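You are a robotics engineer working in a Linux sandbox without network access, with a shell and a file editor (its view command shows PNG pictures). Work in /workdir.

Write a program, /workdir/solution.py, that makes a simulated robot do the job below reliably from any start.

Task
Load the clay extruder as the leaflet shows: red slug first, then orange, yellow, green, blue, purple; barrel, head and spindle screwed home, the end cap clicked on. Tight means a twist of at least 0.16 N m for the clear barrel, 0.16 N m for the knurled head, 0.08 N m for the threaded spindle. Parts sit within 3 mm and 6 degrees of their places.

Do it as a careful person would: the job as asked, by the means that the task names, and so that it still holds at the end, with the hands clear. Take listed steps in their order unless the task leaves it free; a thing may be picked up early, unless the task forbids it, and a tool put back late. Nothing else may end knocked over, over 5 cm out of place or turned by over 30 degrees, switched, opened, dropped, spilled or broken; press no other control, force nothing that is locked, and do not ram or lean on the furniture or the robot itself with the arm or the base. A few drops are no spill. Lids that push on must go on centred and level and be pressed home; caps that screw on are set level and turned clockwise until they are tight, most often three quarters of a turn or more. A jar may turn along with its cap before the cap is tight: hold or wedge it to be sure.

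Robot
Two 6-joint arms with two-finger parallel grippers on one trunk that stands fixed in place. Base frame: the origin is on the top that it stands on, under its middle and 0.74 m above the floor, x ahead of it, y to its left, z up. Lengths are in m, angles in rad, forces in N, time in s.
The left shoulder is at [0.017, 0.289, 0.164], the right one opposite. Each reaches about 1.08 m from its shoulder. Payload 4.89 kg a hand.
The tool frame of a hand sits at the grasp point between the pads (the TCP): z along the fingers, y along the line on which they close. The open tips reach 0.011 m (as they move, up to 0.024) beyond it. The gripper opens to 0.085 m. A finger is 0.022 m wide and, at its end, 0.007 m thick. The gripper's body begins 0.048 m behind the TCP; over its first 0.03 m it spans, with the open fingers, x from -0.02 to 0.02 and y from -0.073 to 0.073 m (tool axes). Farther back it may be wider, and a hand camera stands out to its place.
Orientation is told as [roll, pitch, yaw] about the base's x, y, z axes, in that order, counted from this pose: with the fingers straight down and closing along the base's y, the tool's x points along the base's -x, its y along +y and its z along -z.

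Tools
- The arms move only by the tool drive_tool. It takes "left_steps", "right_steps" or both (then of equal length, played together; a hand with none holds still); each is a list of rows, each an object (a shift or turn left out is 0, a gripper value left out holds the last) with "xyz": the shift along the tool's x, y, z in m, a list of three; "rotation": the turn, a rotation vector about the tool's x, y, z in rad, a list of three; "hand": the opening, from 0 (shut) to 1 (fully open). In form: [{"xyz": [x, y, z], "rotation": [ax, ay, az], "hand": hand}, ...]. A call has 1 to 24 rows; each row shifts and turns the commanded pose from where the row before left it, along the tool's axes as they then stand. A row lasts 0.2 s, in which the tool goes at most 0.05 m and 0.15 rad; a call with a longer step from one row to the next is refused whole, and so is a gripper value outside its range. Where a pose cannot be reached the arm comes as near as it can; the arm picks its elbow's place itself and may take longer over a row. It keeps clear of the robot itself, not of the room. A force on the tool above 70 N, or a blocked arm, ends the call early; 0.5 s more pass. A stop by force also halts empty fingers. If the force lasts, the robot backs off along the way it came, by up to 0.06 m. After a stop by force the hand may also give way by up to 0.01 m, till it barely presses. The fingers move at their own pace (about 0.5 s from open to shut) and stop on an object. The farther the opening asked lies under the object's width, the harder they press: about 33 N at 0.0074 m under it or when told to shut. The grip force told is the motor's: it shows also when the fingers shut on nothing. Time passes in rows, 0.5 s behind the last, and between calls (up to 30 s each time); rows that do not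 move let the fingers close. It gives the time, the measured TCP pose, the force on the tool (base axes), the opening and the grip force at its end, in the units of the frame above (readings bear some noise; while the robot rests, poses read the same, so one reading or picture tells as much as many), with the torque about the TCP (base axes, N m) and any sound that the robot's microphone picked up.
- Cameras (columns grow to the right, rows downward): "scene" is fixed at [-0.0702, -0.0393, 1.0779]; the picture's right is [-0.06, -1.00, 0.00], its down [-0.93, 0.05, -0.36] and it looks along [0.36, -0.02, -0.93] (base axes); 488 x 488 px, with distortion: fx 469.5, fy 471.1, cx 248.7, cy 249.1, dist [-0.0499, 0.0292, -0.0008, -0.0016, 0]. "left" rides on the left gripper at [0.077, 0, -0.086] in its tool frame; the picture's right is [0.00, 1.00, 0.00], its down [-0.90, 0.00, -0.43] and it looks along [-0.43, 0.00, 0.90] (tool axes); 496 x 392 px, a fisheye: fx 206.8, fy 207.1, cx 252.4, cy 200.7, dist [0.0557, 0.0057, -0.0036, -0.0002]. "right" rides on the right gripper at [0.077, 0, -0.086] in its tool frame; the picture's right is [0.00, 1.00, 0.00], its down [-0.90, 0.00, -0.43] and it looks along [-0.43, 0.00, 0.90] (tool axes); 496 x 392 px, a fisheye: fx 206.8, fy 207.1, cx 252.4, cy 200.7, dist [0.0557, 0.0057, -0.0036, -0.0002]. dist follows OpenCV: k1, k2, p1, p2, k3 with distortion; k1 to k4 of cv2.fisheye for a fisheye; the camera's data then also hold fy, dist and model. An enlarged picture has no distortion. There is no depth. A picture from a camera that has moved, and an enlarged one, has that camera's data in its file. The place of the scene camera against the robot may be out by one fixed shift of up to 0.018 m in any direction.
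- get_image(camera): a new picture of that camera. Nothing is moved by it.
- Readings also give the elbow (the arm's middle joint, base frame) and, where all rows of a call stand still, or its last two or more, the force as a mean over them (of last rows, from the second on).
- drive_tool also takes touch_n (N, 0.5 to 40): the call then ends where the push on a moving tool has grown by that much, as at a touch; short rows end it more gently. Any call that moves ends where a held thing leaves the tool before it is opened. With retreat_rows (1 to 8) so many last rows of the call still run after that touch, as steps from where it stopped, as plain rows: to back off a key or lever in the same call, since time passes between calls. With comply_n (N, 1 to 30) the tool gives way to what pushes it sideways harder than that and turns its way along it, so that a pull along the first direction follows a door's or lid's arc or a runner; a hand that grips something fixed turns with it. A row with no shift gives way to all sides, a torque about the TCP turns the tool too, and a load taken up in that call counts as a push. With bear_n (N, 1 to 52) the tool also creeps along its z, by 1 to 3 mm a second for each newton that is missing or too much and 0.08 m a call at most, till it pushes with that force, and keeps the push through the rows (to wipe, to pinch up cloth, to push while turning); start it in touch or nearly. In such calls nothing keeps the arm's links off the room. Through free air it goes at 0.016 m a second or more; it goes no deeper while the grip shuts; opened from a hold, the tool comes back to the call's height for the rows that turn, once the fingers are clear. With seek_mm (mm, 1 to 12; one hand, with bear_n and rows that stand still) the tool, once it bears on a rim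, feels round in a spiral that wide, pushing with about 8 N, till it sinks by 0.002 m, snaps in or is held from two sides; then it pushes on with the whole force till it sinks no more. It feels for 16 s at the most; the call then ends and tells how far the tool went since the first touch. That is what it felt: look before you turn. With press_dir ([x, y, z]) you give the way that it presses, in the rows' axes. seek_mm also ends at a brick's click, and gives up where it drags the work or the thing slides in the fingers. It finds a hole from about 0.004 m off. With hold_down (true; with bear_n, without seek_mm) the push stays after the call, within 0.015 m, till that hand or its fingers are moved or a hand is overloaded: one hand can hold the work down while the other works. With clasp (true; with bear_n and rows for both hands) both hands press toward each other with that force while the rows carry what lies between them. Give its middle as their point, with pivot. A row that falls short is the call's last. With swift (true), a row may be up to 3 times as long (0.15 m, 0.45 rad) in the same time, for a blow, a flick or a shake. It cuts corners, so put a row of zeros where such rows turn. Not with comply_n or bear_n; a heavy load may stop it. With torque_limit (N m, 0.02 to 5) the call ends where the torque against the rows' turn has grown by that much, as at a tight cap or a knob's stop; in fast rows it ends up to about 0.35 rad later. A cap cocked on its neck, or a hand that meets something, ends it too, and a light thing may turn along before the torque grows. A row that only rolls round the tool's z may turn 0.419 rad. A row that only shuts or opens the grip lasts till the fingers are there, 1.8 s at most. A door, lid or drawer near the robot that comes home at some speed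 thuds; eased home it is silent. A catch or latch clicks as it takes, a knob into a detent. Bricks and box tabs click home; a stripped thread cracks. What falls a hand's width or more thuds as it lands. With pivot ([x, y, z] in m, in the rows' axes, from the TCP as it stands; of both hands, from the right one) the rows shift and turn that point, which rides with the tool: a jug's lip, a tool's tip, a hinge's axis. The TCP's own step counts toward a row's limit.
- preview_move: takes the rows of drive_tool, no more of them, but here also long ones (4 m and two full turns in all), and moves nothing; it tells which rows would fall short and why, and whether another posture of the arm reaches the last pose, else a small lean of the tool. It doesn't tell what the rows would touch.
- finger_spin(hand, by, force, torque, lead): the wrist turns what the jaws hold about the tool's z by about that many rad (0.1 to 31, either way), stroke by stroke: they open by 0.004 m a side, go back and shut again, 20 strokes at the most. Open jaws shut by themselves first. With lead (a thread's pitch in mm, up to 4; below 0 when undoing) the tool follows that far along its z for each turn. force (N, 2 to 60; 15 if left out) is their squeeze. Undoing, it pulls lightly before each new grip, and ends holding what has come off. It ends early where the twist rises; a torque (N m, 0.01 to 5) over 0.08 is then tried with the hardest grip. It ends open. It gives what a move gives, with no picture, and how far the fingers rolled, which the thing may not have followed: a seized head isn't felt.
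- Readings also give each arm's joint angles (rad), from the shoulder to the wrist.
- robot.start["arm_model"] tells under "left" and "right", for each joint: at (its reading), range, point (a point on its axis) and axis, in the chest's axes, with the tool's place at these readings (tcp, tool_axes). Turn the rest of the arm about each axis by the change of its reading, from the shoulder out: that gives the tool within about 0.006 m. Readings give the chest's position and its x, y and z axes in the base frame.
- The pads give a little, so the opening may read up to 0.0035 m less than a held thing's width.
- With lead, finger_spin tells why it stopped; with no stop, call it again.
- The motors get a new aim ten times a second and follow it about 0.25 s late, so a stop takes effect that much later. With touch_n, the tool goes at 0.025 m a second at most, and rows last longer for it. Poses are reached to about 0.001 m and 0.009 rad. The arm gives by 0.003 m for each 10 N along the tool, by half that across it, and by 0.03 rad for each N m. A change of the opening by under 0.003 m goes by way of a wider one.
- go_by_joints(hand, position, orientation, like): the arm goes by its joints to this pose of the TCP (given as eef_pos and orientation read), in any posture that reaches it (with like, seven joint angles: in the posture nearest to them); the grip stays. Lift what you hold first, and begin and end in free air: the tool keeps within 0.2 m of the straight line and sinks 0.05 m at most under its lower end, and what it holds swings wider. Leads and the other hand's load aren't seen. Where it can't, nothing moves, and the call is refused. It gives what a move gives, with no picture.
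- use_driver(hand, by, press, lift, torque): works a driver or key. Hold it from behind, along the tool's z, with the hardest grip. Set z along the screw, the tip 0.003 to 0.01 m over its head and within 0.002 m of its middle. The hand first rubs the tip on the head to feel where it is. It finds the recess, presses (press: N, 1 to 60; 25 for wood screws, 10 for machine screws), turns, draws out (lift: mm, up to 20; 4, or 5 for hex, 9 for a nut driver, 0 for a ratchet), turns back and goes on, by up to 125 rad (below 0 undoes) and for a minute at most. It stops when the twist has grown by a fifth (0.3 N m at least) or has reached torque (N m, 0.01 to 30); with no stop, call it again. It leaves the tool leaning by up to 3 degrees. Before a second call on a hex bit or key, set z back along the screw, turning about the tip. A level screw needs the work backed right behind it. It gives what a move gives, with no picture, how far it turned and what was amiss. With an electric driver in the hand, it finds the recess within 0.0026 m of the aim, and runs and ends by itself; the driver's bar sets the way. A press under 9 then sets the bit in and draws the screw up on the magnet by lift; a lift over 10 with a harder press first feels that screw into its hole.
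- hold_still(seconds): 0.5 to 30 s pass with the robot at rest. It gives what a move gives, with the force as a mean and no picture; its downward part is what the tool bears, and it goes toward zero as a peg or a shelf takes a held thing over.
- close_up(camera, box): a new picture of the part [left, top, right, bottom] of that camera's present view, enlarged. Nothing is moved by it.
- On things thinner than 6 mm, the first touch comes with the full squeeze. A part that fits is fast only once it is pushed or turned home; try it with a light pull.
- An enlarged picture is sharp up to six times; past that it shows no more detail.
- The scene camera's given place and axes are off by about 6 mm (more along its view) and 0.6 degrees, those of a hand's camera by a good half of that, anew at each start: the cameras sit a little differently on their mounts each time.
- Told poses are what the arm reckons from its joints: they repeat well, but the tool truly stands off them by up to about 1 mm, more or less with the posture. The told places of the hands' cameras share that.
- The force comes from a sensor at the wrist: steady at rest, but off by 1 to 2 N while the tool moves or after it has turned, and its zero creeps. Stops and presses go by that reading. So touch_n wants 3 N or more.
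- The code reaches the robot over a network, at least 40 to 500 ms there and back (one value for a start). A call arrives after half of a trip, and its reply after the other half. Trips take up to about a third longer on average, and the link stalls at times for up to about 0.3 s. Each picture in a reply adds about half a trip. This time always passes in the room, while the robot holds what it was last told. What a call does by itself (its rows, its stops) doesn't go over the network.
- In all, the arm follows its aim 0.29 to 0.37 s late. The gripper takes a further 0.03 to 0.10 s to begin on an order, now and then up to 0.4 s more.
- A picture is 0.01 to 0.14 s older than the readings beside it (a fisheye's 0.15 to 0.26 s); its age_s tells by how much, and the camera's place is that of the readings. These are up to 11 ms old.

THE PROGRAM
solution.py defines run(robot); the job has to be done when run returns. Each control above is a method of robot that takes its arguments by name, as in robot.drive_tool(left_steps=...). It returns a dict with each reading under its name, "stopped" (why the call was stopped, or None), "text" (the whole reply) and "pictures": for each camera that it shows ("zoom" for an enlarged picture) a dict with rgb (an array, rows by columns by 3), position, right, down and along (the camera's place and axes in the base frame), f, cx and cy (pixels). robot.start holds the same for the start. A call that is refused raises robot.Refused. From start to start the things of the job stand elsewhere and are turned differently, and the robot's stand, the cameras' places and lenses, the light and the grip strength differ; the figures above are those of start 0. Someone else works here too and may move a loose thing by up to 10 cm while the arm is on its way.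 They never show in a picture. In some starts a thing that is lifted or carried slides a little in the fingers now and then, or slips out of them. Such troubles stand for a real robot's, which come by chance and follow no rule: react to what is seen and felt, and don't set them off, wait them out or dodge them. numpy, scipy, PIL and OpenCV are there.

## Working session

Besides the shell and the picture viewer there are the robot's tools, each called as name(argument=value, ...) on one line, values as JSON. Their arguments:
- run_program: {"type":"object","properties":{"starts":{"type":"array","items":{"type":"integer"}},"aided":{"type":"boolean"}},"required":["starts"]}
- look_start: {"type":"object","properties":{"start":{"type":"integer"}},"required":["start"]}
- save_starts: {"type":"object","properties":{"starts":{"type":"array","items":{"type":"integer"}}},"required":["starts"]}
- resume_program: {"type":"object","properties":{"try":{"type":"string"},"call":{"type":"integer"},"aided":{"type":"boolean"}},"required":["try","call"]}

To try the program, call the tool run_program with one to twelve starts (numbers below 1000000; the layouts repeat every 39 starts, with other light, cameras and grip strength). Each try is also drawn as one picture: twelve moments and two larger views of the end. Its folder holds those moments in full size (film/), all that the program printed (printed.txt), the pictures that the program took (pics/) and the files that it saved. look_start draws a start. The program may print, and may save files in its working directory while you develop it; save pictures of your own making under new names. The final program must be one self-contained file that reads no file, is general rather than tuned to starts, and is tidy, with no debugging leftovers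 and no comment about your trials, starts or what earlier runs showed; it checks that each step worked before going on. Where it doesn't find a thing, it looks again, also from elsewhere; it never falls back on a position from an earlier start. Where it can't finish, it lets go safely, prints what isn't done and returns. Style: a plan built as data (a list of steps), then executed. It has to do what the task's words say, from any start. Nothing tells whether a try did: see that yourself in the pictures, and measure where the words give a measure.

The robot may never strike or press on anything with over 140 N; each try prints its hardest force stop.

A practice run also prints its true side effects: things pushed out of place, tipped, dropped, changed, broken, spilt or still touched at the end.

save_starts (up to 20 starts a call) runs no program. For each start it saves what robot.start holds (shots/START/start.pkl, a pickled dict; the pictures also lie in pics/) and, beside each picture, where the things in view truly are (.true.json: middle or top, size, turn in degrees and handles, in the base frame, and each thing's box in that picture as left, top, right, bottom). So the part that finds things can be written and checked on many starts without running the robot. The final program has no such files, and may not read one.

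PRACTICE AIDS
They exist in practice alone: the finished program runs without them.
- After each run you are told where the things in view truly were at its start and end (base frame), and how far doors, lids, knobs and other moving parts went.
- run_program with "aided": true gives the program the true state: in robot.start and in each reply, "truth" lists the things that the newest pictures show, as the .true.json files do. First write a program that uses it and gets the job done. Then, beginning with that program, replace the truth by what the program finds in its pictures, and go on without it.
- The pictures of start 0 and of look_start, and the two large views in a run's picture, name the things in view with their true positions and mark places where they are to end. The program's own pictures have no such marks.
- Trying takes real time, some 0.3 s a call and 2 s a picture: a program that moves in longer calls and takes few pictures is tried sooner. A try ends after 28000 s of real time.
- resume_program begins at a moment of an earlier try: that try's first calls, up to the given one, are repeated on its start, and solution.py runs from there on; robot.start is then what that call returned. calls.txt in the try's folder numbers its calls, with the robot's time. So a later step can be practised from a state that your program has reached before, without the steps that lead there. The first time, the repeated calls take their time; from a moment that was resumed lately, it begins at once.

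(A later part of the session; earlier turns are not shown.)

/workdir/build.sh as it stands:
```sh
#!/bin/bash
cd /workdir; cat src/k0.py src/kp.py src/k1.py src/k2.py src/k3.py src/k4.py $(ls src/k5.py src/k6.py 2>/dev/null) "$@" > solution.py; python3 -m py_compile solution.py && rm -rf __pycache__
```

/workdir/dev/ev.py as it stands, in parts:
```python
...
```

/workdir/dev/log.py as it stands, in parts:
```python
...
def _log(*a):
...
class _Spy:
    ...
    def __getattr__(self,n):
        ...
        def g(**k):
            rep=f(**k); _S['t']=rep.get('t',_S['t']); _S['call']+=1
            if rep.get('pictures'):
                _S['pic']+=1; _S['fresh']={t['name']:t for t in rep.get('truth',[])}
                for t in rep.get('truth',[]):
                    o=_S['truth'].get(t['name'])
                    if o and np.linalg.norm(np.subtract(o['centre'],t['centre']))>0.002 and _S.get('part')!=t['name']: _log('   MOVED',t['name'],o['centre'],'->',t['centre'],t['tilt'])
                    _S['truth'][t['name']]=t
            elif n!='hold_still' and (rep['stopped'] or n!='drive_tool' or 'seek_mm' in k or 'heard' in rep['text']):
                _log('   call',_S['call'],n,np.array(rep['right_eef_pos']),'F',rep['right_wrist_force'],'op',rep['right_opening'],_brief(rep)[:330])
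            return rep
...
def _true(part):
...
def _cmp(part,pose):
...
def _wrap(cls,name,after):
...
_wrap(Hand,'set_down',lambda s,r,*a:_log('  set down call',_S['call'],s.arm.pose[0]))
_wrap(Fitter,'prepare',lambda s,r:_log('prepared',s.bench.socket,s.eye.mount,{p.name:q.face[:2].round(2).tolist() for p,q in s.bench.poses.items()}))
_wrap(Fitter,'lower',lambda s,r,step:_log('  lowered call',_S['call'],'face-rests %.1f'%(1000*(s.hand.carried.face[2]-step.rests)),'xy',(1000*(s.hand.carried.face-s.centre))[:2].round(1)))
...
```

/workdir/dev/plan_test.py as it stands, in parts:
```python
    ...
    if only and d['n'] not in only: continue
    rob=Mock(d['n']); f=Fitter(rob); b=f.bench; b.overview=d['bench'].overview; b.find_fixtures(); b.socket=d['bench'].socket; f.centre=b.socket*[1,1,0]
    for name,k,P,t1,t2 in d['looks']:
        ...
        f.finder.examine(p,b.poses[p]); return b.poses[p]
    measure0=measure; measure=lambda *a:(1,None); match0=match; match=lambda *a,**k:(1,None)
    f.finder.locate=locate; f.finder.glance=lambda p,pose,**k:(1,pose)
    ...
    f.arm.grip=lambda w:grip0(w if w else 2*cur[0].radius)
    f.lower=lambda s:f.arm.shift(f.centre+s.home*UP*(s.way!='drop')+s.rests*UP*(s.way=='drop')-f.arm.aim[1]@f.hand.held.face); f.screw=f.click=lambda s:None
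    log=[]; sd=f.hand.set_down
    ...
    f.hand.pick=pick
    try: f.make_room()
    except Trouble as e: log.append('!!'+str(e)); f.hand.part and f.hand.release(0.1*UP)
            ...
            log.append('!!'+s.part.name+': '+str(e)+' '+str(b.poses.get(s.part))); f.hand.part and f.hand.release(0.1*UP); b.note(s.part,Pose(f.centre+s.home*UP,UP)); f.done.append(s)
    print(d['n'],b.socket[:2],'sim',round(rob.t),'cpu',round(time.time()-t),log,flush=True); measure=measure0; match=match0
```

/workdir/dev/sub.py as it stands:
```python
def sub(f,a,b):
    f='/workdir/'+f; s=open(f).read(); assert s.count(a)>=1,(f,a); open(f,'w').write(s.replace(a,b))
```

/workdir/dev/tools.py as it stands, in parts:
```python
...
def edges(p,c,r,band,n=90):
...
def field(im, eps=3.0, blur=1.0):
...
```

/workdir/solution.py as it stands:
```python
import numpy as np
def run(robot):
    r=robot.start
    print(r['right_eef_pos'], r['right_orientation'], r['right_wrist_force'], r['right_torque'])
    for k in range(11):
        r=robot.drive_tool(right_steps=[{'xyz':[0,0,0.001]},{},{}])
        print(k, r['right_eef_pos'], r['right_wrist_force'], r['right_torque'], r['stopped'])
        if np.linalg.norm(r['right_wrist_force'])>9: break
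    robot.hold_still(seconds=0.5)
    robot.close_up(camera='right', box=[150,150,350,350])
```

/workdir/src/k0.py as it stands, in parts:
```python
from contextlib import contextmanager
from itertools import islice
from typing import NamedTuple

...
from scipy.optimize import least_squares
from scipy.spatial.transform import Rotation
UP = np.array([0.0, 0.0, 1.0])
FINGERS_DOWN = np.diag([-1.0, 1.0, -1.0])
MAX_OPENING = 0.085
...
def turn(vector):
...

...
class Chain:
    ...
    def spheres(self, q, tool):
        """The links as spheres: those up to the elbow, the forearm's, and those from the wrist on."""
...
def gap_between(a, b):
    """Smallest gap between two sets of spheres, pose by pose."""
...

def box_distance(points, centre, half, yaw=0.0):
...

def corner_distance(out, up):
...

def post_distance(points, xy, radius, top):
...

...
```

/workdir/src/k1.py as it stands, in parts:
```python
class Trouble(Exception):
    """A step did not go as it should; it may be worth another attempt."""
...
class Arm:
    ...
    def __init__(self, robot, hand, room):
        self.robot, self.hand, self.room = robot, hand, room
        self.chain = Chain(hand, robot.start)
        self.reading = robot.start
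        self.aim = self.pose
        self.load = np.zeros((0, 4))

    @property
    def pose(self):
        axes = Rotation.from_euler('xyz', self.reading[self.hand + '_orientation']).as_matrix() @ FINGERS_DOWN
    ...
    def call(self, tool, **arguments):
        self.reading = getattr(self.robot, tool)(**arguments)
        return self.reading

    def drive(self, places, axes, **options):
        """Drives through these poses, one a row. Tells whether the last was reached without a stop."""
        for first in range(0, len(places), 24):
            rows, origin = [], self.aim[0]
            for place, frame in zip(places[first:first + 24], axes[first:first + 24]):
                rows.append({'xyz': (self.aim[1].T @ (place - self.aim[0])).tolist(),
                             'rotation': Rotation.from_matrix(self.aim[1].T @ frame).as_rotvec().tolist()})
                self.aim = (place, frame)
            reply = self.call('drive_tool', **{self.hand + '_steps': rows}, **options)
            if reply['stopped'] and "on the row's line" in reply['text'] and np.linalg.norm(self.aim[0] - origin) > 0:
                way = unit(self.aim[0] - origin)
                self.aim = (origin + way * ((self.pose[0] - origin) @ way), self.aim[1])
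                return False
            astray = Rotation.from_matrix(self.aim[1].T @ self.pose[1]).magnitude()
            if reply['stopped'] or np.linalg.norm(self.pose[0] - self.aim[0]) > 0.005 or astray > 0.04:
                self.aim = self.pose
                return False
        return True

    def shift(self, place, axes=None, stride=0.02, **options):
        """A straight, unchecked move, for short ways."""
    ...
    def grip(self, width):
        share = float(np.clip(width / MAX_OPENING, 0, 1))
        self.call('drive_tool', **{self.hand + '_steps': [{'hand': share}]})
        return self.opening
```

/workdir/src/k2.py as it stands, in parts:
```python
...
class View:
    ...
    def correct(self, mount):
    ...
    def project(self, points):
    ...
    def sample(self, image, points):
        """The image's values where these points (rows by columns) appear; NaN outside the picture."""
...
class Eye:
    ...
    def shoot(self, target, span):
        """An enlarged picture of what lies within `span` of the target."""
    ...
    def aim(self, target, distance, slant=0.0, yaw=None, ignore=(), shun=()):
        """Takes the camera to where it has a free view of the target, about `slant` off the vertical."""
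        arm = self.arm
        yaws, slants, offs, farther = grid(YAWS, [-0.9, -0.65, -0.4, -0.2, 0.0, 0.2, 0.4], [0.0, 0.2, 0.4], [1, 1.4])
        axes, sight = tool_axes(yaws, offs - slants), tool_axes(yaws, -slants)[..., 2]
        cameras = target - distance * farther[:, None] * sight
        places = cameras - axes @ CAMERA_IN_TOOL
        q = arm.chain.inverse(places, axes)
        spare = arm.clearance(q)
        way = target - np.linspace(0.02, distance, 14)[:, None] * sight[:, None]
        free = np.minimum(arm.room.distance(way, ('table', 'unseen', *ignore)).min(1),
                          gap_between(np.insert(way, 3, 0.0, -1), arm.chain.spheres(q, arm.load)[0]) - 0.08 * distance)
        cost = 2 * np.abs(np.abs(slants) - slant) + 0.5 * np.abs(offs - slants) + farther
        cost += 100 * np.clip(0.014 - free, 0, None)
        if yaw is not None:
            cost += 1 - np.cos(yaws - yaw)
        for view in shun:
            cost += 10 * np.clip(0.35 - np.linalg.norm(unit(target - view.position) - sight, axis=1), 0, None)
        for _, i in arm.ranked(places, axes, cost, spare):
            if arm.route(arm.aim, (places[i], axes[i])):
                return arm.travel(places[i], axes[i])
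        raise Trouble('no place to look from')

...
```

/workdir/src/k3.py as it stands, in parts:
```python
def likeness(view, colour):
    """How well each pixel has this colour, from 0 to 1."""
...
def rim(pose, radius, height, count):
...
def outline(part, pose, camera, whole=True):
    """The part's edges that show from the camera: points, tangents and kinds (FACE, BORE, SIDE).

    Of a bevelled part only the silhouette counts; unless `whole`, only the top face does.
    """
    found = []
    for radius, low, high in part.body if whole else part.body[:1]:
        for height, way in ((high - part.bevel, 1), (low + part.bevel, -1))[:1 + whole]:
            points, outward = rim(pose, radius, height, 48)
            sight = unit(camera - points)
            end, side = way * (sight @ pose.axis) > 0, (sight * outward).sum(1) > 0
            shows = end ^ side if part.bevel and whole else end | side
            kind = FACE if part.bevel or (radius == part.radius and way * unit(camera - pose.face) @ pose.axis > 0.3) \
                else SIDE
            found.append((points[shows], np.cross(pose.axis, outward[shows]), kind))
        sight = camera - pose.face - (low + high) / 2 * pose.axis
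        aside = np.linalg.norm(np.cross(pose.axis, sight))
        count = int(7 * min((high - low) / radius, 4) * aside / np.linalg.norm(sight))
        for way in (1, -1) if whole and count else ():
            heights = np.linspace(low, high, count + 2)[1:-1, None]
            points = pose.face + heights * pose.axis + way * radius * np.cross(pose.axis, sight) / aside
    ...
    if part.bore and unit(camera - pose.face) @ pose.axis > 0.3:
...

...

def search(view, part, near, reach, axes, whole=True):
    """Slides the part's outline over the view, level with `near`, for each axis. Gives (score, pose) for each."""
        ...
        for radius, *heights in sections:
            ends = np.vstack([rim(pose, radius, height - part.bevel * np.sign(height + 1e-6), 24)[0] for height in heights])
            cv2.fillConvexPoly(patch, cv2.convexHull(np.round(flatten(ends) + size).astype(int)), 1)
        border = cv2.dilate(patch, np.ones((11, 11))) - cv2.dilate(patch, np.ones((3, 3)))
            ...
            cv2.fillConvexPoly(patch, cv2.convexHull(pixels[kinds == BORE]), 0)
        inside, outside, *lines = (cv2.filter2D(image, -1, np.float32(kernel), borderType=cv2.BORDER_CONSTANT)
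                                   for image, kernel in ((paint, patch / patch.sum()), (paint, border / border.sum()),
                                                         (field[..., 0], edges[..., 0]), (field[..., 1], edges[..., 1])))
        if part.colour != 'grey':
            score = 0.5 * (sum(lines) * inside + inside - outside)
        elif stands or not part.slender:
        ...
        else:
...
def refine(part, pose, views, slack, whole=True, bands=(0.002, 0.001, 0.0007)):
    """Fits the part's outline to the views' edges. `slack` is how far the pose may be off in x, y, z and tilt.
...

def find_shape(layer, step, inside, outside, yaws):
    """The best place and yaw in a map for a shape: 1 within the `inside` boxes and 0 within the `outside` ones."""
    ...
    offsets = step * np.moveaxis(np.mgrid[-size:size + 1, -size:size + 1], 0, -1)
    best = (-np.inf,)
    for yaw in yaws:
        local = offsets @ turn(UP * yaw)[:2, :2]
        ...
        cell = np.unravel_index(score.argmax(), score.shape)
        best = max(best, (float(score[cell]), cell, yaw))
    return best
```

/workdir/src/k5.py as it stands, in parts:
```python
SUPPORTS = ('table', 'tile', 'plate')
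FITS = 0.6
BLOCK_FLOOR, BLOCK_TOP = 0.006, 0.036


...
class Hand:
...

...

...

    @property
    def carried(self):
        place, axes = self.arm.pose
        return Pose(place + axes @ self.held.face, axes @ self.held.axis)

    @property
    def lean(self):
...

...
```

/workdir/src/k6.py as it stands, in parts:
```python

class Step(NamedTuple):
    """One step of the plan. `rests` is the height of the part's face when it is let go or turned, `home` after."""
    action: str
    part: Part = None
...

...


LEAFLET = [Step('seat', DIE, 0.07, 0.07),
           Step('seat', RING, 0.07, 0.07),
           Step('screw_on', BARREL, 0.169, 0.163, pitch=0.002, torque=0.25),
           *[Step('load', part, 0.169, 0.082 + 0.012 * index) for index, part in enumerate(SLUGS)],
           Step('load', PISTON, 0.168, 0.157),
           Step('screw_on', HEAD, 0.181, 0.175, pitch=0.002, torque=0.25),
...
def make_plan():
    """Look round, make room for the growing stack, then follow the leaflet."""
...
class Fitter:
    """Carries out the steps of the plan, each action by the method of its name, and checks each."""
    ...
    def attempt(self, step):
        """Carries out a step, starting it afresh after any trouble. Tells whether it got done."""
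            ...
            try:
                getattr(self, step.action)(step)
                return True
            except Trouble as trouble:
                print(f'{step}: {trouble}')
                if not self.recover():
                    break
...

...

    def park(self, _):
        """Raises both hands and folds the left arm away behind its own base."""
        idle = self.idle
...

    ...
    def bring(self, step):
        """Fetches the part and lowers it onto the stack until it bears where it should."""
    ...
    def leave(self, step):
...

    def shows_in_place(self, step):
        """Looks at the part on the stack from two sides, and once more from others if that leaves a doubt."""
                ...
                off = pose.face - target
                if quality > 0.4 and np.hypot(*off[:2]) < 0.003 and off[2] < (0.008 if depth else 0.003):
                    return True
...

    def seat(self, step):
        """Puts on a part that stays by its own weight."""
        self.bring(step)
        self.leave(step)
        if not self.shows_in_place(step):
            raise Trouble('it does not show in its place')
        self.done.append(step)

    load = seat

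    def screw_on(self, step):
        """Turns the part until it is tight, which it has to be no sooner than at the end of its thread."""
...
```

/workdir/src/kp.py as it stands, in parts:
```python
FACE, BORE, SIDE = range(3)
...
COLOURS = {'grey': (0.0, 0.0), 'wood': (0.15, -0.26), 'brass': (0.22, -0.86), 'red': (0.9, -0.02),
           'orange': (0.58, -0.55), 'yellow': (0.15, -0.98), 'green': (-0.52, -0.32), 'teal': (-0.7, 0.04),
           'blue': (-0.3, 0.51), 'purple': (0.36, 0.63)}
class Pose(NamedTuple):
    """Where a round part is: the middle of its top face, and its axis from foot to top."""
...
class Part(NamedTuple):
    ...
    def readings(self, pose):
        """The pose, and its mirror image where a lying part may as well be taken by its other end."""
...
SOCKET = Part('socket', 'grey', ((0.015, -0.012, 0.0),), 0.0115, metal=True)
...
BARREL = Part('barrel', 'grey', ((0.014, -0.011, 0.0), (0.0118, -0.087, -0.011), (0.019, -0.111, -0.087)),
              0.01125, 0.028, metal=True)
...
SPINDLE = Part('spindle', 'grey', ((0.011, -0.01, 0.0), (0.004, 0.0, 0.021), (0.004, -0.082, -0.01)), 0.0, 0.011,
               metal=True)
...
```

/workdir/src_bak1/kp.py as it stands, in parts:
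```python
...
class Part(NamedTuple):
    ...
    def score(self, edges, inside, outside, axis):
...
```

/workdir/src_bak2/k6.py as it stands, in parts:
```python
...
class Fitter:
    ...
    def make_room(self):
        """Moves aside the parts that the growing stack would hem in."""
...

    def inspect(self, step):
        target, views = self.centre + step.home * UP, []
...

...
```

```bash
cd /workdir && cat > src/k4.py <<'E'


SURVEY_SPOTS = np.array([[0.42, -0.42, 0], [0.24, -0.44, 0], [0.12, -0.18, 0], [0.41, -0.09, 0], [0.41, 0.22, 0],
                         [0.13, 0.16, 0]])
SURVEY_ANGLES = ((0.0, 0.0), (0.4, 1.6), (0.4, -1.6))
SOCKET_TOP = 0.062


class Bench:
    """What is known of the table: the fixtures, the loose parts and where the camera sits."""

    def __init__(self, arm, eye):
        self.arm, self.eye, self.solids = arm, eye, arm.room.solids
        self.poses, self.unsure, self.overview, self.angles = {}, {BARREL, SPINDLE}, [], cycle(SURVEY_ANGLES)
        self.socket, self.stand_yaw, self.hole, self.edge = None, 0.0, None, -np.inf
        self.solids['unseen'] = self.unseen

    def unseen(self, points):
        """The room that a tall part may take up while its place is not known."""
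        barred = np.maximum(points[..., 2] - 0.125, -post_distance(points, self.arm.chain.base, 0.27, 1.0))
        return barred if self.unsure else np.ones_like(barred)

    def note(self, part, pose):
        """Enters a part. The table beyond the last part on the left is taken to hold other things."""
        self.poses[part], self.edge = pose, max(self.edge, pose.face[1] + 0.045)
        self.solids[part.name] = lambda points: part.distance(pose, points) - 0.001
        self.solids['other things'] = lambda points: corner_distance(self.edge - points[..., 1], points[..., 2] - 0.04)

    def forget(self, part):
        self.poses.pop(part, None)
        self.solids.pop(part.name, None)

    def lose(self, part):
        self.forget(part)
        if part.slender:
            self.unsure.add(part)

    def explore(self):
        self.solids['leaflet'] = lambda points: box_distance(points, [0.6, 0.0, 0.0], [0.22, 1.0, 0.27])
        self.solids['wall'] = lambda points: 0.63 - points[..., 0]
        self.survey()
        self.socket = self.find_fixtures()
        self.calibrate()
        self.find_fixtures()

    def survey(self):
        """Takes wide views of the whole table, each time from another side, and evens out their colour cast."""
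        slant, yaw = next(self.angles)
        overview = []
        for spot in SURVEY_SPOTS:
            with suppress(Trouble):
                self.eye.aim(spot, 0.42, slant, yaw)
                overview.append((self.eye.shoot(spot, 0.2), spot))
        if not overview:
            raise Trouble('no view of the table')
        tints = np.concatenate([view.tones[::4, ::4, 1:].reshape(-1, 2) for view, _ in overview])
        cast = np.float32([0, *(np.median(tints, 0) - COLOURS['wood'])])
        for view, _ in overview:
            view.tones -= cast
        self.overview, self.eye.cast = overview, self.eye.cast + cast

    def find_fixtures(self):
        """Finds the extruder's stand, the tile and the leaflet in the overview. Gives about where the socket is."""
        step = 0.002
        level = np.dstack(np.meshgrid(np.arange(0.0, 0.7, step), np.arange(-0.6, 0.4, step), 0.004, indexing='ij'))
        other, light = [], []
        for view, _ in self.overview:
            wood = likeness(view, 'wood')
            other.append(view.sample(1 - wood, level))
            light.append(view.sample(np.float32(view.tones[..., 0] > np.median(view.tones[wood > 0.5, 0])), level))
        other, light = np.nan_to_num(np.fmin.reduce(other)), np.nan_to_num(np.fmax.reduce(light))

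        def rectangle(layer, back, front, side, yaws):
            around = [(back - 0.015, back, -side, side), (front, front + 0.015, -side, side),
                      (back, front, -side - 0.015, -side), (back, front, side, side + 0.015)]
            return find_shape(layer, step, [(back, front, -side, side)], around, yaws)

        few = np.radians(np.arange(-20, 21, 2))
        stand = rectangle(other * (1 - light) * (level[..., 0] > 0.11), -0.039, 0.056, 0.06, few)
        tile = rectangle(other * light, -0.0575, 0.0575, 0.085, np.radians(np.arange(-90, 90, 3)))
        leaflet = find_shape(other, step, [(0.0, 0.04, -0.21, 0.21)],
                             [(-0.025, 0.0, -0.25, 0.25), (0.0, 0.03, -0.26, -0.22), (0.0, 0.03, 0.22, 0.26)], few)
        if min(stand.score, leaflet.score) < 0.35:
            raise Trouble('the stand or the leaflet was not found')
        self.stand_yaw = stand.yaw
        foot, back = level[leaflet.cell], turn(UP * leaflet.yaw)[:, 0]
        self.solids['leaflet'] = lambda points: np.maximum(
            box_distance(points, foot + 0.1 * back, [0.105, 0.22, 0.27], leaflet.yaw),
            (points - foot) @ (0.45 * UP - 0.893 * back) - 0.01)
        self.solids['wall'] = lambda points: foot[0] + 0.19 - points[..., 0]
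        if tile.score > 0.35:
            self.solids['tile'] = lambda points: box_distance(
                points, level[tile.cell] * [1, 1, 0], [0.0595, 0.087, 0.0055], tile.yaw)
        self.solids['plate'] = lambda points: box_distance(
            self.on_stand(points), [0.0085, 0, 0], [0.0495, 0.062, 0.0075])
        self.solids['stand'] = lambda points: np.minimum(
            box_distance(self.on_stand(points), [0.0105, 0, 0], [0.037, 0.023, 0.051]),
            post_distance(points, self.socket, 0.015, SOCKET_TOP))
        return np.r_[level[stand.cell][:2], SOCKET_TOP]

    def on_stand(self, points):
        return (points - self.socket * [1, 1, 0]) @ turn(UP * self.stand_yaw)

    def ground(self, point):
        """The height of what a thing at this place stands on."""
        return max([0.0] + [top for name, top in (('tile', 0.006), ('plate', 0.008))
                            if name in self.solids and self.solids[name](point * [1, 1, 0]) < 0.003])

    @contextmanager
    def foreseeing(self, top):
        """For planning: the room as it will be once the stack on the stand is this high."""
        self.solids['stack'] = lambda points: post_distance(points, self.socket, 0.026, top)
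        try:
            yield
        finally:
            del self.solids['stack']

    def calibrate(self):
        """Looks at the socket from several sides, which tells both where it is and how the camera sits."""
        views, pixels = [], []
        for distance, slant, yaw in ((0.28, 0.0, 0.0), (0.15, 0.4, 0.0), (0.15, 0.0, 1.6), (0.28, 0.4, 1.6),
                                     (0.15, 0.4, -1.6), (0.15, 0.0, -1.6)):
            self.eye.aim(self.socket, distance, slant, yaw, ignore=['stand'])
            view = self.eye.shoot(self.socket, 0.035)
            _, pose = search(view, SOCKET, self.socket, 0.015, [UP], whole=False)[0]
            pose, fit = refine(SOCKET, pose, [view], [0.002, 0.002, 0.004, 0.001], whole=False)
            if fit[0, FACE] > 0.4:
                views.append(view)
                pixels.append(view.project(pose.face))
        if len(views) < 4:
            raise Trouble('the socket was not found')
        spread = np.repeat([0.003, 0.006, 0.01], [3, 3, 2])

        def misfit(x):
            socket, off = self.socket + np.r_[x[6:] * spread[6:], 0], []
            for view, pixel in zip(views, pixels):
                view.correct(x[:6] * spread[:6])
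                off.append((view.project(socket) - pixel) / view.focal * np.linalg.norm(socket - view.position))
            return np.r_[np.ravel(off) / 0.00025, x]

        found = least_squares(misfit, np.zeros(8), loss='soft_l1', f_scale=2).x * spread
        self.eye.mount, self.socket = found[:6], self.socket + np.r_[found[6:], 0]
        for view, _ in self.overview:
            view.correct(self.eye.mount)
E
cat > tmp/ed.py <<'E'
import sys,re; sys.path.insert(0,'dev')
from sub import sub
sub('src/k0.py','''from contextlib import contextmanager
from itertools import islice
''','''"""Loads the clay extruder with the right arm, guided by the camera on its hand and by touch.

The parts are all round, so each is found by fitting its outline to pictures from two sides. Every move through
the room is checked against a model of the arm and of what has been seen. `make_plan` lists the steps, `Fitter`
carries them out and checks them, and a step that goes wrong is started afresh.
"""
import re
from contextlib import contextmanager, suppress
from itertools import cycle, islice
''')
sub('src/k0.py','import Rotation\nUP','import Rotation\n\nUP')
sub('src/kp.py','''    @property
    def gape(self):''','''    @property
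    def top(self):
        return max(high for _, _, high in self.body)

    @property
    def gape(self):''')
sub('src/k1.py','''        self.load = np.zeros((0, 4))

''','''        self.load = np.zeros((0, 4))
        self.sounds = ''

''')
sub('src/k1.py','''        self.reading = getattr(self.robot, tool)(**arguments)
        return self.reading
''','''        """Calls one of the robot's controls that gives readings."""
        try:
            self.reading = getattr(self.robot, tool)(**arguments)
        except self.robot.Refused as refusal:
            self.aim = self.pose
            raise Trouble(f'the robot refused: {refusal}') from None
        self.sounds += ' '.join(re.findall(r'heard:.*', self.reading['text']))
        return self.reading

    def rows(self, rows, **options):
        return self.call('drive_tool', **{self.hand + '_steps': rows}, **options)
''')
sub('src/k1.py',"reply = self.call('drive_tool', **{self.hand + '_steps': rows}, **options)","reply = self.rows(rows, **options)")
sub('src/k1.py','''        share = float(np.clip(width / MAX_OPENING, 0, 1))
        self.call('drive_tool', **{self.hand + '_steps': [{'hand': share}]})
        return self.opening
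''','''        self.rows([{'hand': float(np.clip(width / MAX_OPENING, 0, 1))}])
        return self.opening

    def seek(self, force, reach_mm):
        """Presses straight down and feels round for a hole."""
        self.rows([{}] * 3, bear_n=force, seek_mm=reach_mm, press_dir=(-UP @ self.aim[1]).tolist())
        self.aim = self.pose

    def spin(self, by, pitch, torque):
        """Turns what is held along its thread. Gives how far the fingers rolled, and whether it got that tight."""
        text = self.call('finger_spin', hand=self.hand, by=by, force=20, torque=torque, lead=1000 * pitch)['text']
        self.aim = self.pose
        return float(re.search(r'fingers rolled: (\\S+)', text)[1]), 'rose to the torque' in text
''')
s=open('src/k2.py').read(); s=s[:s.index('\ndef park(')]; open('src/k2.py','w').write(s)
sub('src/k2.py',"free = np.minimum(arm.room.distance(way, ('table', 'unseen', *ignore)).min(1),\n                          gap_between(np.insert(way, 3, 0.0, -1), arm.chain.spheres(q, arm.load)[0]) - 0.08 * distance)",
"upper_arm = arm.chain.spheres(q, arm.load)[0]\n        free = np.minimum(arm.room.distance(way, ('table', 'unseen', 'other things', *ignore)).min(1),\n                          gap_between(np.insert(way, 3, 0.0, -1), upper_arm) - 0.08 * distance)")
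sub('src/k3.py','''def find_shape(''','''class Shape(NamedTuple):
    score: float
    cell: tuple
    yaw: float

def find_shape(''')
sub('src/k3.py','''    best = (-np.inf,)
''','''    found = []
''')
sub('src/k3.py','''        best = max(best, (float(score[cell]), cell, yaw))
    return best
''','''        found.append(Shape(float(score[cell]), cell, yaw))
    return max(found)
''')
sub('src/k5.py',"FITS = 0.6\n","FITS = 0.6\nBEARS = 0.0025\n")
sub('src/k6.py',"\n\nclass Step(","\n\nATTEMPTS = 6\n\n\nclass Step(")
sub('src/k6.py','''        self.bring(step)
        for force in (10, 14):
            if not self.arm.heard('snap'):
                self.arm.shift(self.arm.aim[0] - 0.007 * UP, stride=0.002, touch_n=force)
        if not self.arm.heard('snap'):
            raise Trouble('it did not click')
        self.leave(step)
        self.done.append(step)
''','''        self.arm.sounds = ''
        self.bring(step)
        for force in (10, 14):
            if 'snap' not in self.arm.sounds:
                self.arm.shift(self.arm.aim[0] - 0.007 * UP, stride=0.002, touch_n=force)
        if 'snap' not in self.arm.sounds:
            raise Trouble('it did not click')
        self.leave(step)
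        self.inspect(step)
''')
sub('src/k6.py','''        self.leave(step)
        if not self.shows_in_place(step):
            raise Trouble('it does not show in its place')
        self.done.append(step)
''','''        self.leave(step)
        self.inspect(step)
''')
sub('src/k6.py','''        self.leave(step)
        self.done.append(step)
''','''        self.leave(step)
''')
sub('src/k6.py','def shows_in_place(','def inspect(')
sub('src/k6.py','''                    return True
        return False

    def seat''','''                    return
        raise Trouble('it does not show in its place')

    def seat''')
sub('src/k6.py','''                getattr(self, step.action)(step)
                return True
''','''                getattr(self, step.action)(step)
                self.done += [step] if step in LEAFLET else []
                return True
''')
for f in ('k0','kp','k1','k2','k3'):
    s=open(f'src/{f}.py').read()
    s=re.sub(r'\n+(?=(def|class) )',r'\n\n\n',s)
    s=re.sub(r'(\n    [^\n]*)\n\n(?=[A-Z_]+(, [A-Z_]+)* = )',r'\1\n\n\n',s)
    if f!='k0' and not s.startswith('\n\n'): s='\n'+s
    if s.startswith('\n\n\n'): s=s[1:]
    open(f'src/{f}.py','w').write(s.rstrip('\n')+'\n')
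E
python3 tmp/ed.py && ./build.sh && awk 'length>120{print FILENAME": "FNR": "length}' src/*.py; python3 -c "import pyflakes" ; python3 -c "import black"; python3 -c "import pycodestyle"
```

```text
src/k3.py: 100: 124
src/k3.py: 107: 121Traceback (most recent call last):
  File "<string>", line 1, in <module>
    import pyflakes
ModuleNotFoundError: No module named 'pyflakes'
Traceback (most recent call last):
  File "<string>", line 1, in <module>
    import black
ModuleNotFoundError: No module named 'black'
Traceback (most recent call last):
  File "<string>", line 1, in <module>
    import pycodestyle
ModuleNotFoundError: No module named 'pycodestyle'
```

```bash
cd /workdir && cat > tmp/ed.py <<'E'
import sys,re; sys.path.insert(0,'dev')
from sub import sub
sub('src/k6.py',"(0.008 if depth else 0.003)","(0.008 if step.action == 'load' else 0.003)")
sub('src/k3.py','''            ends = np.vstack([rim(pose, radius, height - part.bevel * np.sign(height + 1e-6), 24)[0] for height in heights])
''','''            ends = np.vstack([rim(pose, radius, end - part.bevel * np.sign(end + 1e-6), 24)[0] for end in heights])
''')
sub('src/k3.py','''        inside, outside, *lines = (cv2.filter2D(image, -1, np.float32(kernel), borderType=cv2.BORDER_CONSTANT)
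                                   for image, kernel in ((paint, patch / patch.sum()), (paint, border / border.sum()),
                                                         (field[..., 0], edges[..., 0]), (field[..., 1], edges[..., 1])))
''','''        inside, outside = (slide(paint, mask / mask.sum()) for mask in (patch, border))
        lines = slide(field[..., 0], edges[..., 0]) + slide(field[..., 1], edges[..., 1])
''')
sub('src/k3.py','sum(lines)','lines')
sub('src/k3.py','def search(','''def slide(image, kernel):
    return cv2.filter2D(image, -1, np.float32(kernel), borderType=cv2.BORDER_CONSTANT)


def search(''')
s=open('dev/log.py').read()
s=s[:s.index("_wrap(Fitter,'prepare'")]+'''_wrap(Fitter,'explore',lambda s,r,step:_log('prepared',s.bench.socket,s.eye.mount,{p.name:q.face[:2].round(2).tolist() for p,q in s.bench.poses.items()}))
_wrap(Hand,'lower',lambda s,r,face,hole:_log('  lowered call',_S['call'],'face-rests %.1f'%(1000*r),'xy',(1000*(s.carried.face-face))[:2].round(1)))
def _ca(s,r,step):
    if _AIDED: s.eye.shoot(s.hand.carried.face,0.04); _log('  inhand',step.part.name,'pic',_S['pic'],_cmp(step.part,s.hand.carried))
_wrap(Fitter,'carry',_ca)
_match=match
def match(part,views,near,axes,reach,slack,whole=True):
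    r=_match(part,views,near,axes,reach,slack,whole)
    if reach==0.006: _log('  inspect',part.name,'pic',_S['pic'],'q %.2f'%r[0],'off',(1000*(r[1].face-near)).round(1),_cmp(part,r[1]),(_true(part) or {}).get('centre'))
    return r
_wrap(Fitter,'attempt',lambda s,r,step:_log('DONE' if r else 'FAILED',step,'call',_S['call'],'cpu %.0f'%_time.process_time()))
def print(*a): _log('PRINT',*a); _b.print(*a)
_run=run
def run(robot):
    global _AIDED
    _AIDED='truth' in robot.start
    _run(_Spy(robot))
'''
s=s.replace("if o and np.linalg.norm","if o and t['name']!='thumb nut' and np.linalg.norm")
open('dev/log.py','w').write(s)
s=open('dev/plan_test.py').read()
s=s.replace("f=Fitter(rob); b=f.bench;","f=Fitter(rob); f.park(0); b=f.bench;").replace("f.centre=b.socket*[1,1,0]","")
a=s.index("    f.lower=lambda"); b=s.index("    log=[]")
s=s[:a]+"    f.hand.lower=lambda face,hole:(f.arm.shift(face-f.arm.aim[1]@f.hand.held.face),0)[1]; f.arm.spin=lambda by,p,t:(f.arm.shift(f.arm.aim[0]-0.006*UP),(18.5,True))[1]\n    f.click_on=f.seat\n"+s[b:]
s=s.replace("match=lambda *a,**k:(1,None)","match=lambda p,v,near,*a,**k:(1,Pose(near,UP))")
a=s.index("    try: f.make_room()"); b=s.index("    print(d['n']")
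s=s[:a]+'''    for s in make_plan()[4:]:
        cur[0]=s.part
        if s is LEAFLET[0]: log.append('|')
        if not f.attempt(s): log.append('!!'+str(s)); break
'''+s[b:]
open('dev/plan_test.py','w').write(s)
E
python3 tmp/ed.py; cat dev/mock.py | head -40; cat sm.py; timeout 550 python3 dev/plan_test.py 2>&1 | cut -c1-400
```

```text
import pickle, json, glob, numpy as np
from scipy.spatial.transform import Rotation as Rot_
np.set_printoptions(precision=3,suppress=True,linewidth=200)
def truth_of(n):
    T={}
    for f in glob.glob(f'/workdir/shots/{n}/pics/*.true.json'):
        for t in json.load(open(f))['things']: T[t['name']]=t
    for f in glob.glob(f'/workdir/runs/*_start{n}/truth.json'):
        for k,t in json.load(open(f)).items(): T.setdefault(k,t)
    return T
class Mock:
    class Refused(Exception): pass
    def __init__(s,n):
        s.start=pickle.load(open(f'/workdir/shots/{n}/start.pkl','rb')); s.start['truth']=list(truth_of(n).values()); s.t=0
        F=np.diag([-1.,1,-1]); s.F=F
        s.p={h:np.array(s.start[h+'_eef_pos']) for h in ('left','right')}; s.R={h:Rot_.from_euler('xyz',s.start[h+'_orientation']).as_matrix()@F for h in ('left','right')}; s.o={h:0.085 for h in s.p}
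    def rep(s):
        d=dict(stopped=None,text='',t=round(s.t,1),pictures={})
        for h in s.p: d.update({h+'_eef_pos':s.p[h].tolist(),h+'_orientation':Rot_.from_matrix(s.R[h]@s.F).as_euler('xyz').tolist(),h+'_opening':s.o[h],h+'_wrist_force':[0,0,0]})
        return d
    def drive_tool(s,**k):
        for h in s.p:
            rows=k.get(h+'_steps',[]); assert len(rows)<=24
            for r in rows:
                x=np.array(r.get('xyz',[0,0,0])); w=np.array(r.get('rotation',[0,0,0])); assert np.linalg.norm(x)<=0.05 and np.linalg.norm(w)<=0.15,(x,w)
                s.p[h]=s.p[h]+s.R[h]@x; s.R[h]=s.R[h]@Rot_.from_rotvec(w).as_matrix(); s.t+=0.2
                if 'hand' in r: s.o[h]=r['hand']*0.085
        s.t+=0.8
        return s.rep()
    def hold_still(s,seconds): s.t+=seconds; return s.rep()
    def cam(s,h):
        a=0.4443; A=np.array([[0,1,0],[-np.cos(a),0,-np.sin(a)],[-np.sin(a),0,np.cos(a)]])@s.R[h].T
        return dict(s.start['pictures'][h],position=s.p[h]+s.R[h]@[0.077,0,-0.086],right=A[0],down=A[1],along=A[2])
    def get_image(s,camera): return dict(pictures={camera:s.cam(camera)})
    def close_up(s,camera,box):
        assert box[0]>=0 and box[1]>=0 and box[2]<=496 and box[3]<=392,box
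        return dict(pictures={'zoom':dict(s.cam(camera),rgb=np.zeros((496,496,3),np.uint8))})
import sys,re,glob
import numpy as np
for r in sys.argv[1:]:
  for d in sorted(glob.glob('/workdir/runs/'+r+'*')):
    L=open(d+'/log.txt').read().split('\n'); print('==',d,L[-2][:60]); held=False
    for l in L:
        show='PRINT' in l or ('MOVED' in l and not re.search(r'-> \[[^\]]*, 0\.(0[7-9]|1)\d*\] 0$',l)) or ('call' in l and 'drive_tool' in l and 'TOUCH' not in l)
        if 'picked' in l: held=True
        if 'examine' in l:
            held=False
            show=float(re.search(r'q ([\d.]+)',l).group(1))<0.66
        if 'glance' in l:
            m=re.search(r'before err \[([^\]]*)\] tilt (\d+)/(\d+)',l)
            if held and m and (np.abs(np.array(m.group(1).split(),float)).max()>2.6 or int(m.group(3))>2): show=True
            if not held and float(re.search(r'q ([\d.]+)',l).group(1))<0.6: show=True
        if 'lowered' in l and abs(float(re.search(r'rests (\S+)',l).group(1)))>1.5: show=True
        if 'inspect' in l:
            m=re.search(r'q ([\d.]+) off \[([^\]]*)\]',l)
            if m and (float(m.group(1))<0.55 or np.abs(np.array(m.group(2).split(),float)).max()>3.6): show=True
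        if show: print(l[:250])
Traceback (most recent call last):
  File "/workdir/dev/plan_test.py", line 7, in <module>
    for d in dataset():
             ~~~~~~~^^
  File "<string>", line 9, in dataset
NameError: name 'SURVEY' is not defined
```

```bash
cd /workdir && sed -i 's/\bSURVEY\b/SURVEY_SPOTS/' dev/ev.py && timeout 550 python3 dev/plan_test.py 2>&1 | cut -c1-400
cat > sm.py <<'E'
import sys,re,glob
import numpy as np
for r in sys.argv[1:]:
  for d in sorted(glob.glob('/workdir/runs/'+r+'*'),key=lambda d:int(d.split('start')[-1])):
    L=open(d+'/log.txt').read().split('\n'); print('==',d[14:],L[-2][:60])
    for l in L[:-2]:
        show='PRINT' in l or 'FAILED' in l or ('MOVED' in l and not re.search(r'-> \[[^\]]*, 0\.(0[7-9]|1)\d*\] 0$',l)) or ('call' in l and 'drive_tool' in l and 'TOUCH' not in l and 'thud' not in l)
        if 'examine' in l: show=0.45<float(re.search(r'q ([\d.]+)',l).group(1))<0.64
        if 'inhand' in l:
            m=re.search(r'err \[([^\]]*)\] tilt (\d+)/(\d+)',l)
            if m and (np.abs(np.array(m.group(1).split(),float)).max()>2.2 or int(m.group(3))>2): show=True
        if 'glance' in l and float(re.search(r'q ([\d.]+)',l).group(1))<0.55: show=True
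        if 'lowered' in l and abs(float(re.search(r'rests (\S+)',l).group(1)))>2.0: show=True
        if 'inspect' in l:
            m=re.search(r'q ([\d.]+) off \[([^\]]*)\]',l); o=np.array(m.group(2).split(),float)
            if float(m.group(1))<0.52 or np.abs(o[:2]).max()>2 or o[2]>1.6: show=True
        if show: print(re.sub(' +',' ',l)[:230])
E
```

```text
Traceback (most recent call last):
  File "/workdir/dev/plan_test.py", line 7, in <module>
    for d in dataset():
             ~~~~~~~^^
  File "<string>", line 10, in dataset
AttributeError: 'Bench' object has no attribute 'fit_mount'
```

```bash
cd /workdir && python3 - <<'E'
import textwrap
s=open('src_bak2/k4.py').read(); f=textwrap.dedent(s[s.index('    def fit_mount'):])
e=open('dev/ev.py').read(); i=e.index('\n')+1
open('dev/ev.py','w').write(e[:i]+f+'\nBench.fit_mount=fit_mount\n'+e[i:])
E
timeout 550 python3 dev/plan_test.py 2>&1 | cut -c1-400
```

```text
11 [ 0.309 -0.101] sim 414 cpu 23 ['red slug(lean -30 -> 0.20 -0.04, tool 30)', 'head(lean -10 -> 0.12 0.10, tool 10)', '|']
8 [ 0.26  -0.052] sim 436 cpu 25 ['blue slug(lean 20 -> 0.34 -0.40, tool 20)', 'end cap(lean 0 -> 0.32 0.14, tool 0)', '|', 'barrel(lean -45 -> 0.24 0.14, tool 45)']
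1 [ 0.262 -0.051] sim 459 cpu 28 ['red slug(lean 45 -> 0.32 -0.32, tool 45)', 'orange slug(lean 20 -> 0.32 -0.46, tool 20)', 'green slug(lean -20 -> 0.46 -0.34, tool 20)', 'end cap(lean 0 -> 0.10 0.16, tool 0)', '|']
12 [ 0.26  -0.048] sim 428 cpu 26 ['blue slug(lean 0 -> 0.34 0.14, tool 0)', 'purple slug(lean 0 -> 0.16 -0.10, tool 0)', 'hand wheel(lean -10 -> 0.16 0.20, tool 10)', '|']
15 [ 0.26 -0.05] sim 433 cpu 25 ['red slug(lean -10 -> 0.16 0.00, tool 9)', 'green slug(lean 30 -> 0.14 -0.08, tool 29)', 'end cap(lean 0 -> 0.42 0.10, tool 0)', '|']
19 [ 0.312 -0.1  ] sim 390 cpu 23 ['blue slug(lean 0 -> 0.44 0.08, tool 0)', '|']
21 [ 0.259 -0.05 ] sim 484 cpu 28 ['red slug(lean -9 -> 0.16 0.02, tool 9)', 'orange slug(lean -19 -> 0.16 -0.04, tool 19)', 'blue slug(lean 10 -> 0.42 -0.26, tool 9)', 'piston(lean 20 -> 0.10 0.18, tool 19)', 'end cap(lean -20 -> 0.16 0.20, tool 19)', '|']
22 [ 0.311 -0.201] sim 476 cpu 28 ['orange slug(lean 0 -> 0.22 -0.16, tool 0)', 'green slug(lean 20 -> 0.40 -0.44, tool 20)', 'end cap(lean 0 -> 0.18 0.04, tool 0)', '|', 'die(lean -30 -> 0.10 -0.16, tool 29)', 'seal ring(lean 10 -> 0.18 -0.08, tool 10)']
3 [ 0.311 -0.099] sim 437 cpu 22 ['yellow slug(lean 0 -> 0.20 -0.18, tool 0)', 'green slug(lean -20 -> 0.14 -0.16, tool 20)', 'end cap(lean 0 -> 0.44 0.06, tool 0)', '|']
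7 [ 0.261 -0.051] sim 450 cpu 26 ['orange slug(lean 0 -> 0.16 -0.04, tool 0)', 'yellow slug(lean 29 -> 0.32 -0.38, tool 29)', 'green slug(lean 20 -> 0.12 -0.16, tool 20)', 'purple slug(lean 0 -> 0.18 -0.12, tool 0)', '|']
```

```bash
cd /workdir && ./build.sh dev/log.py && wc -l solution.py
```

```text
1475 solution.py
```

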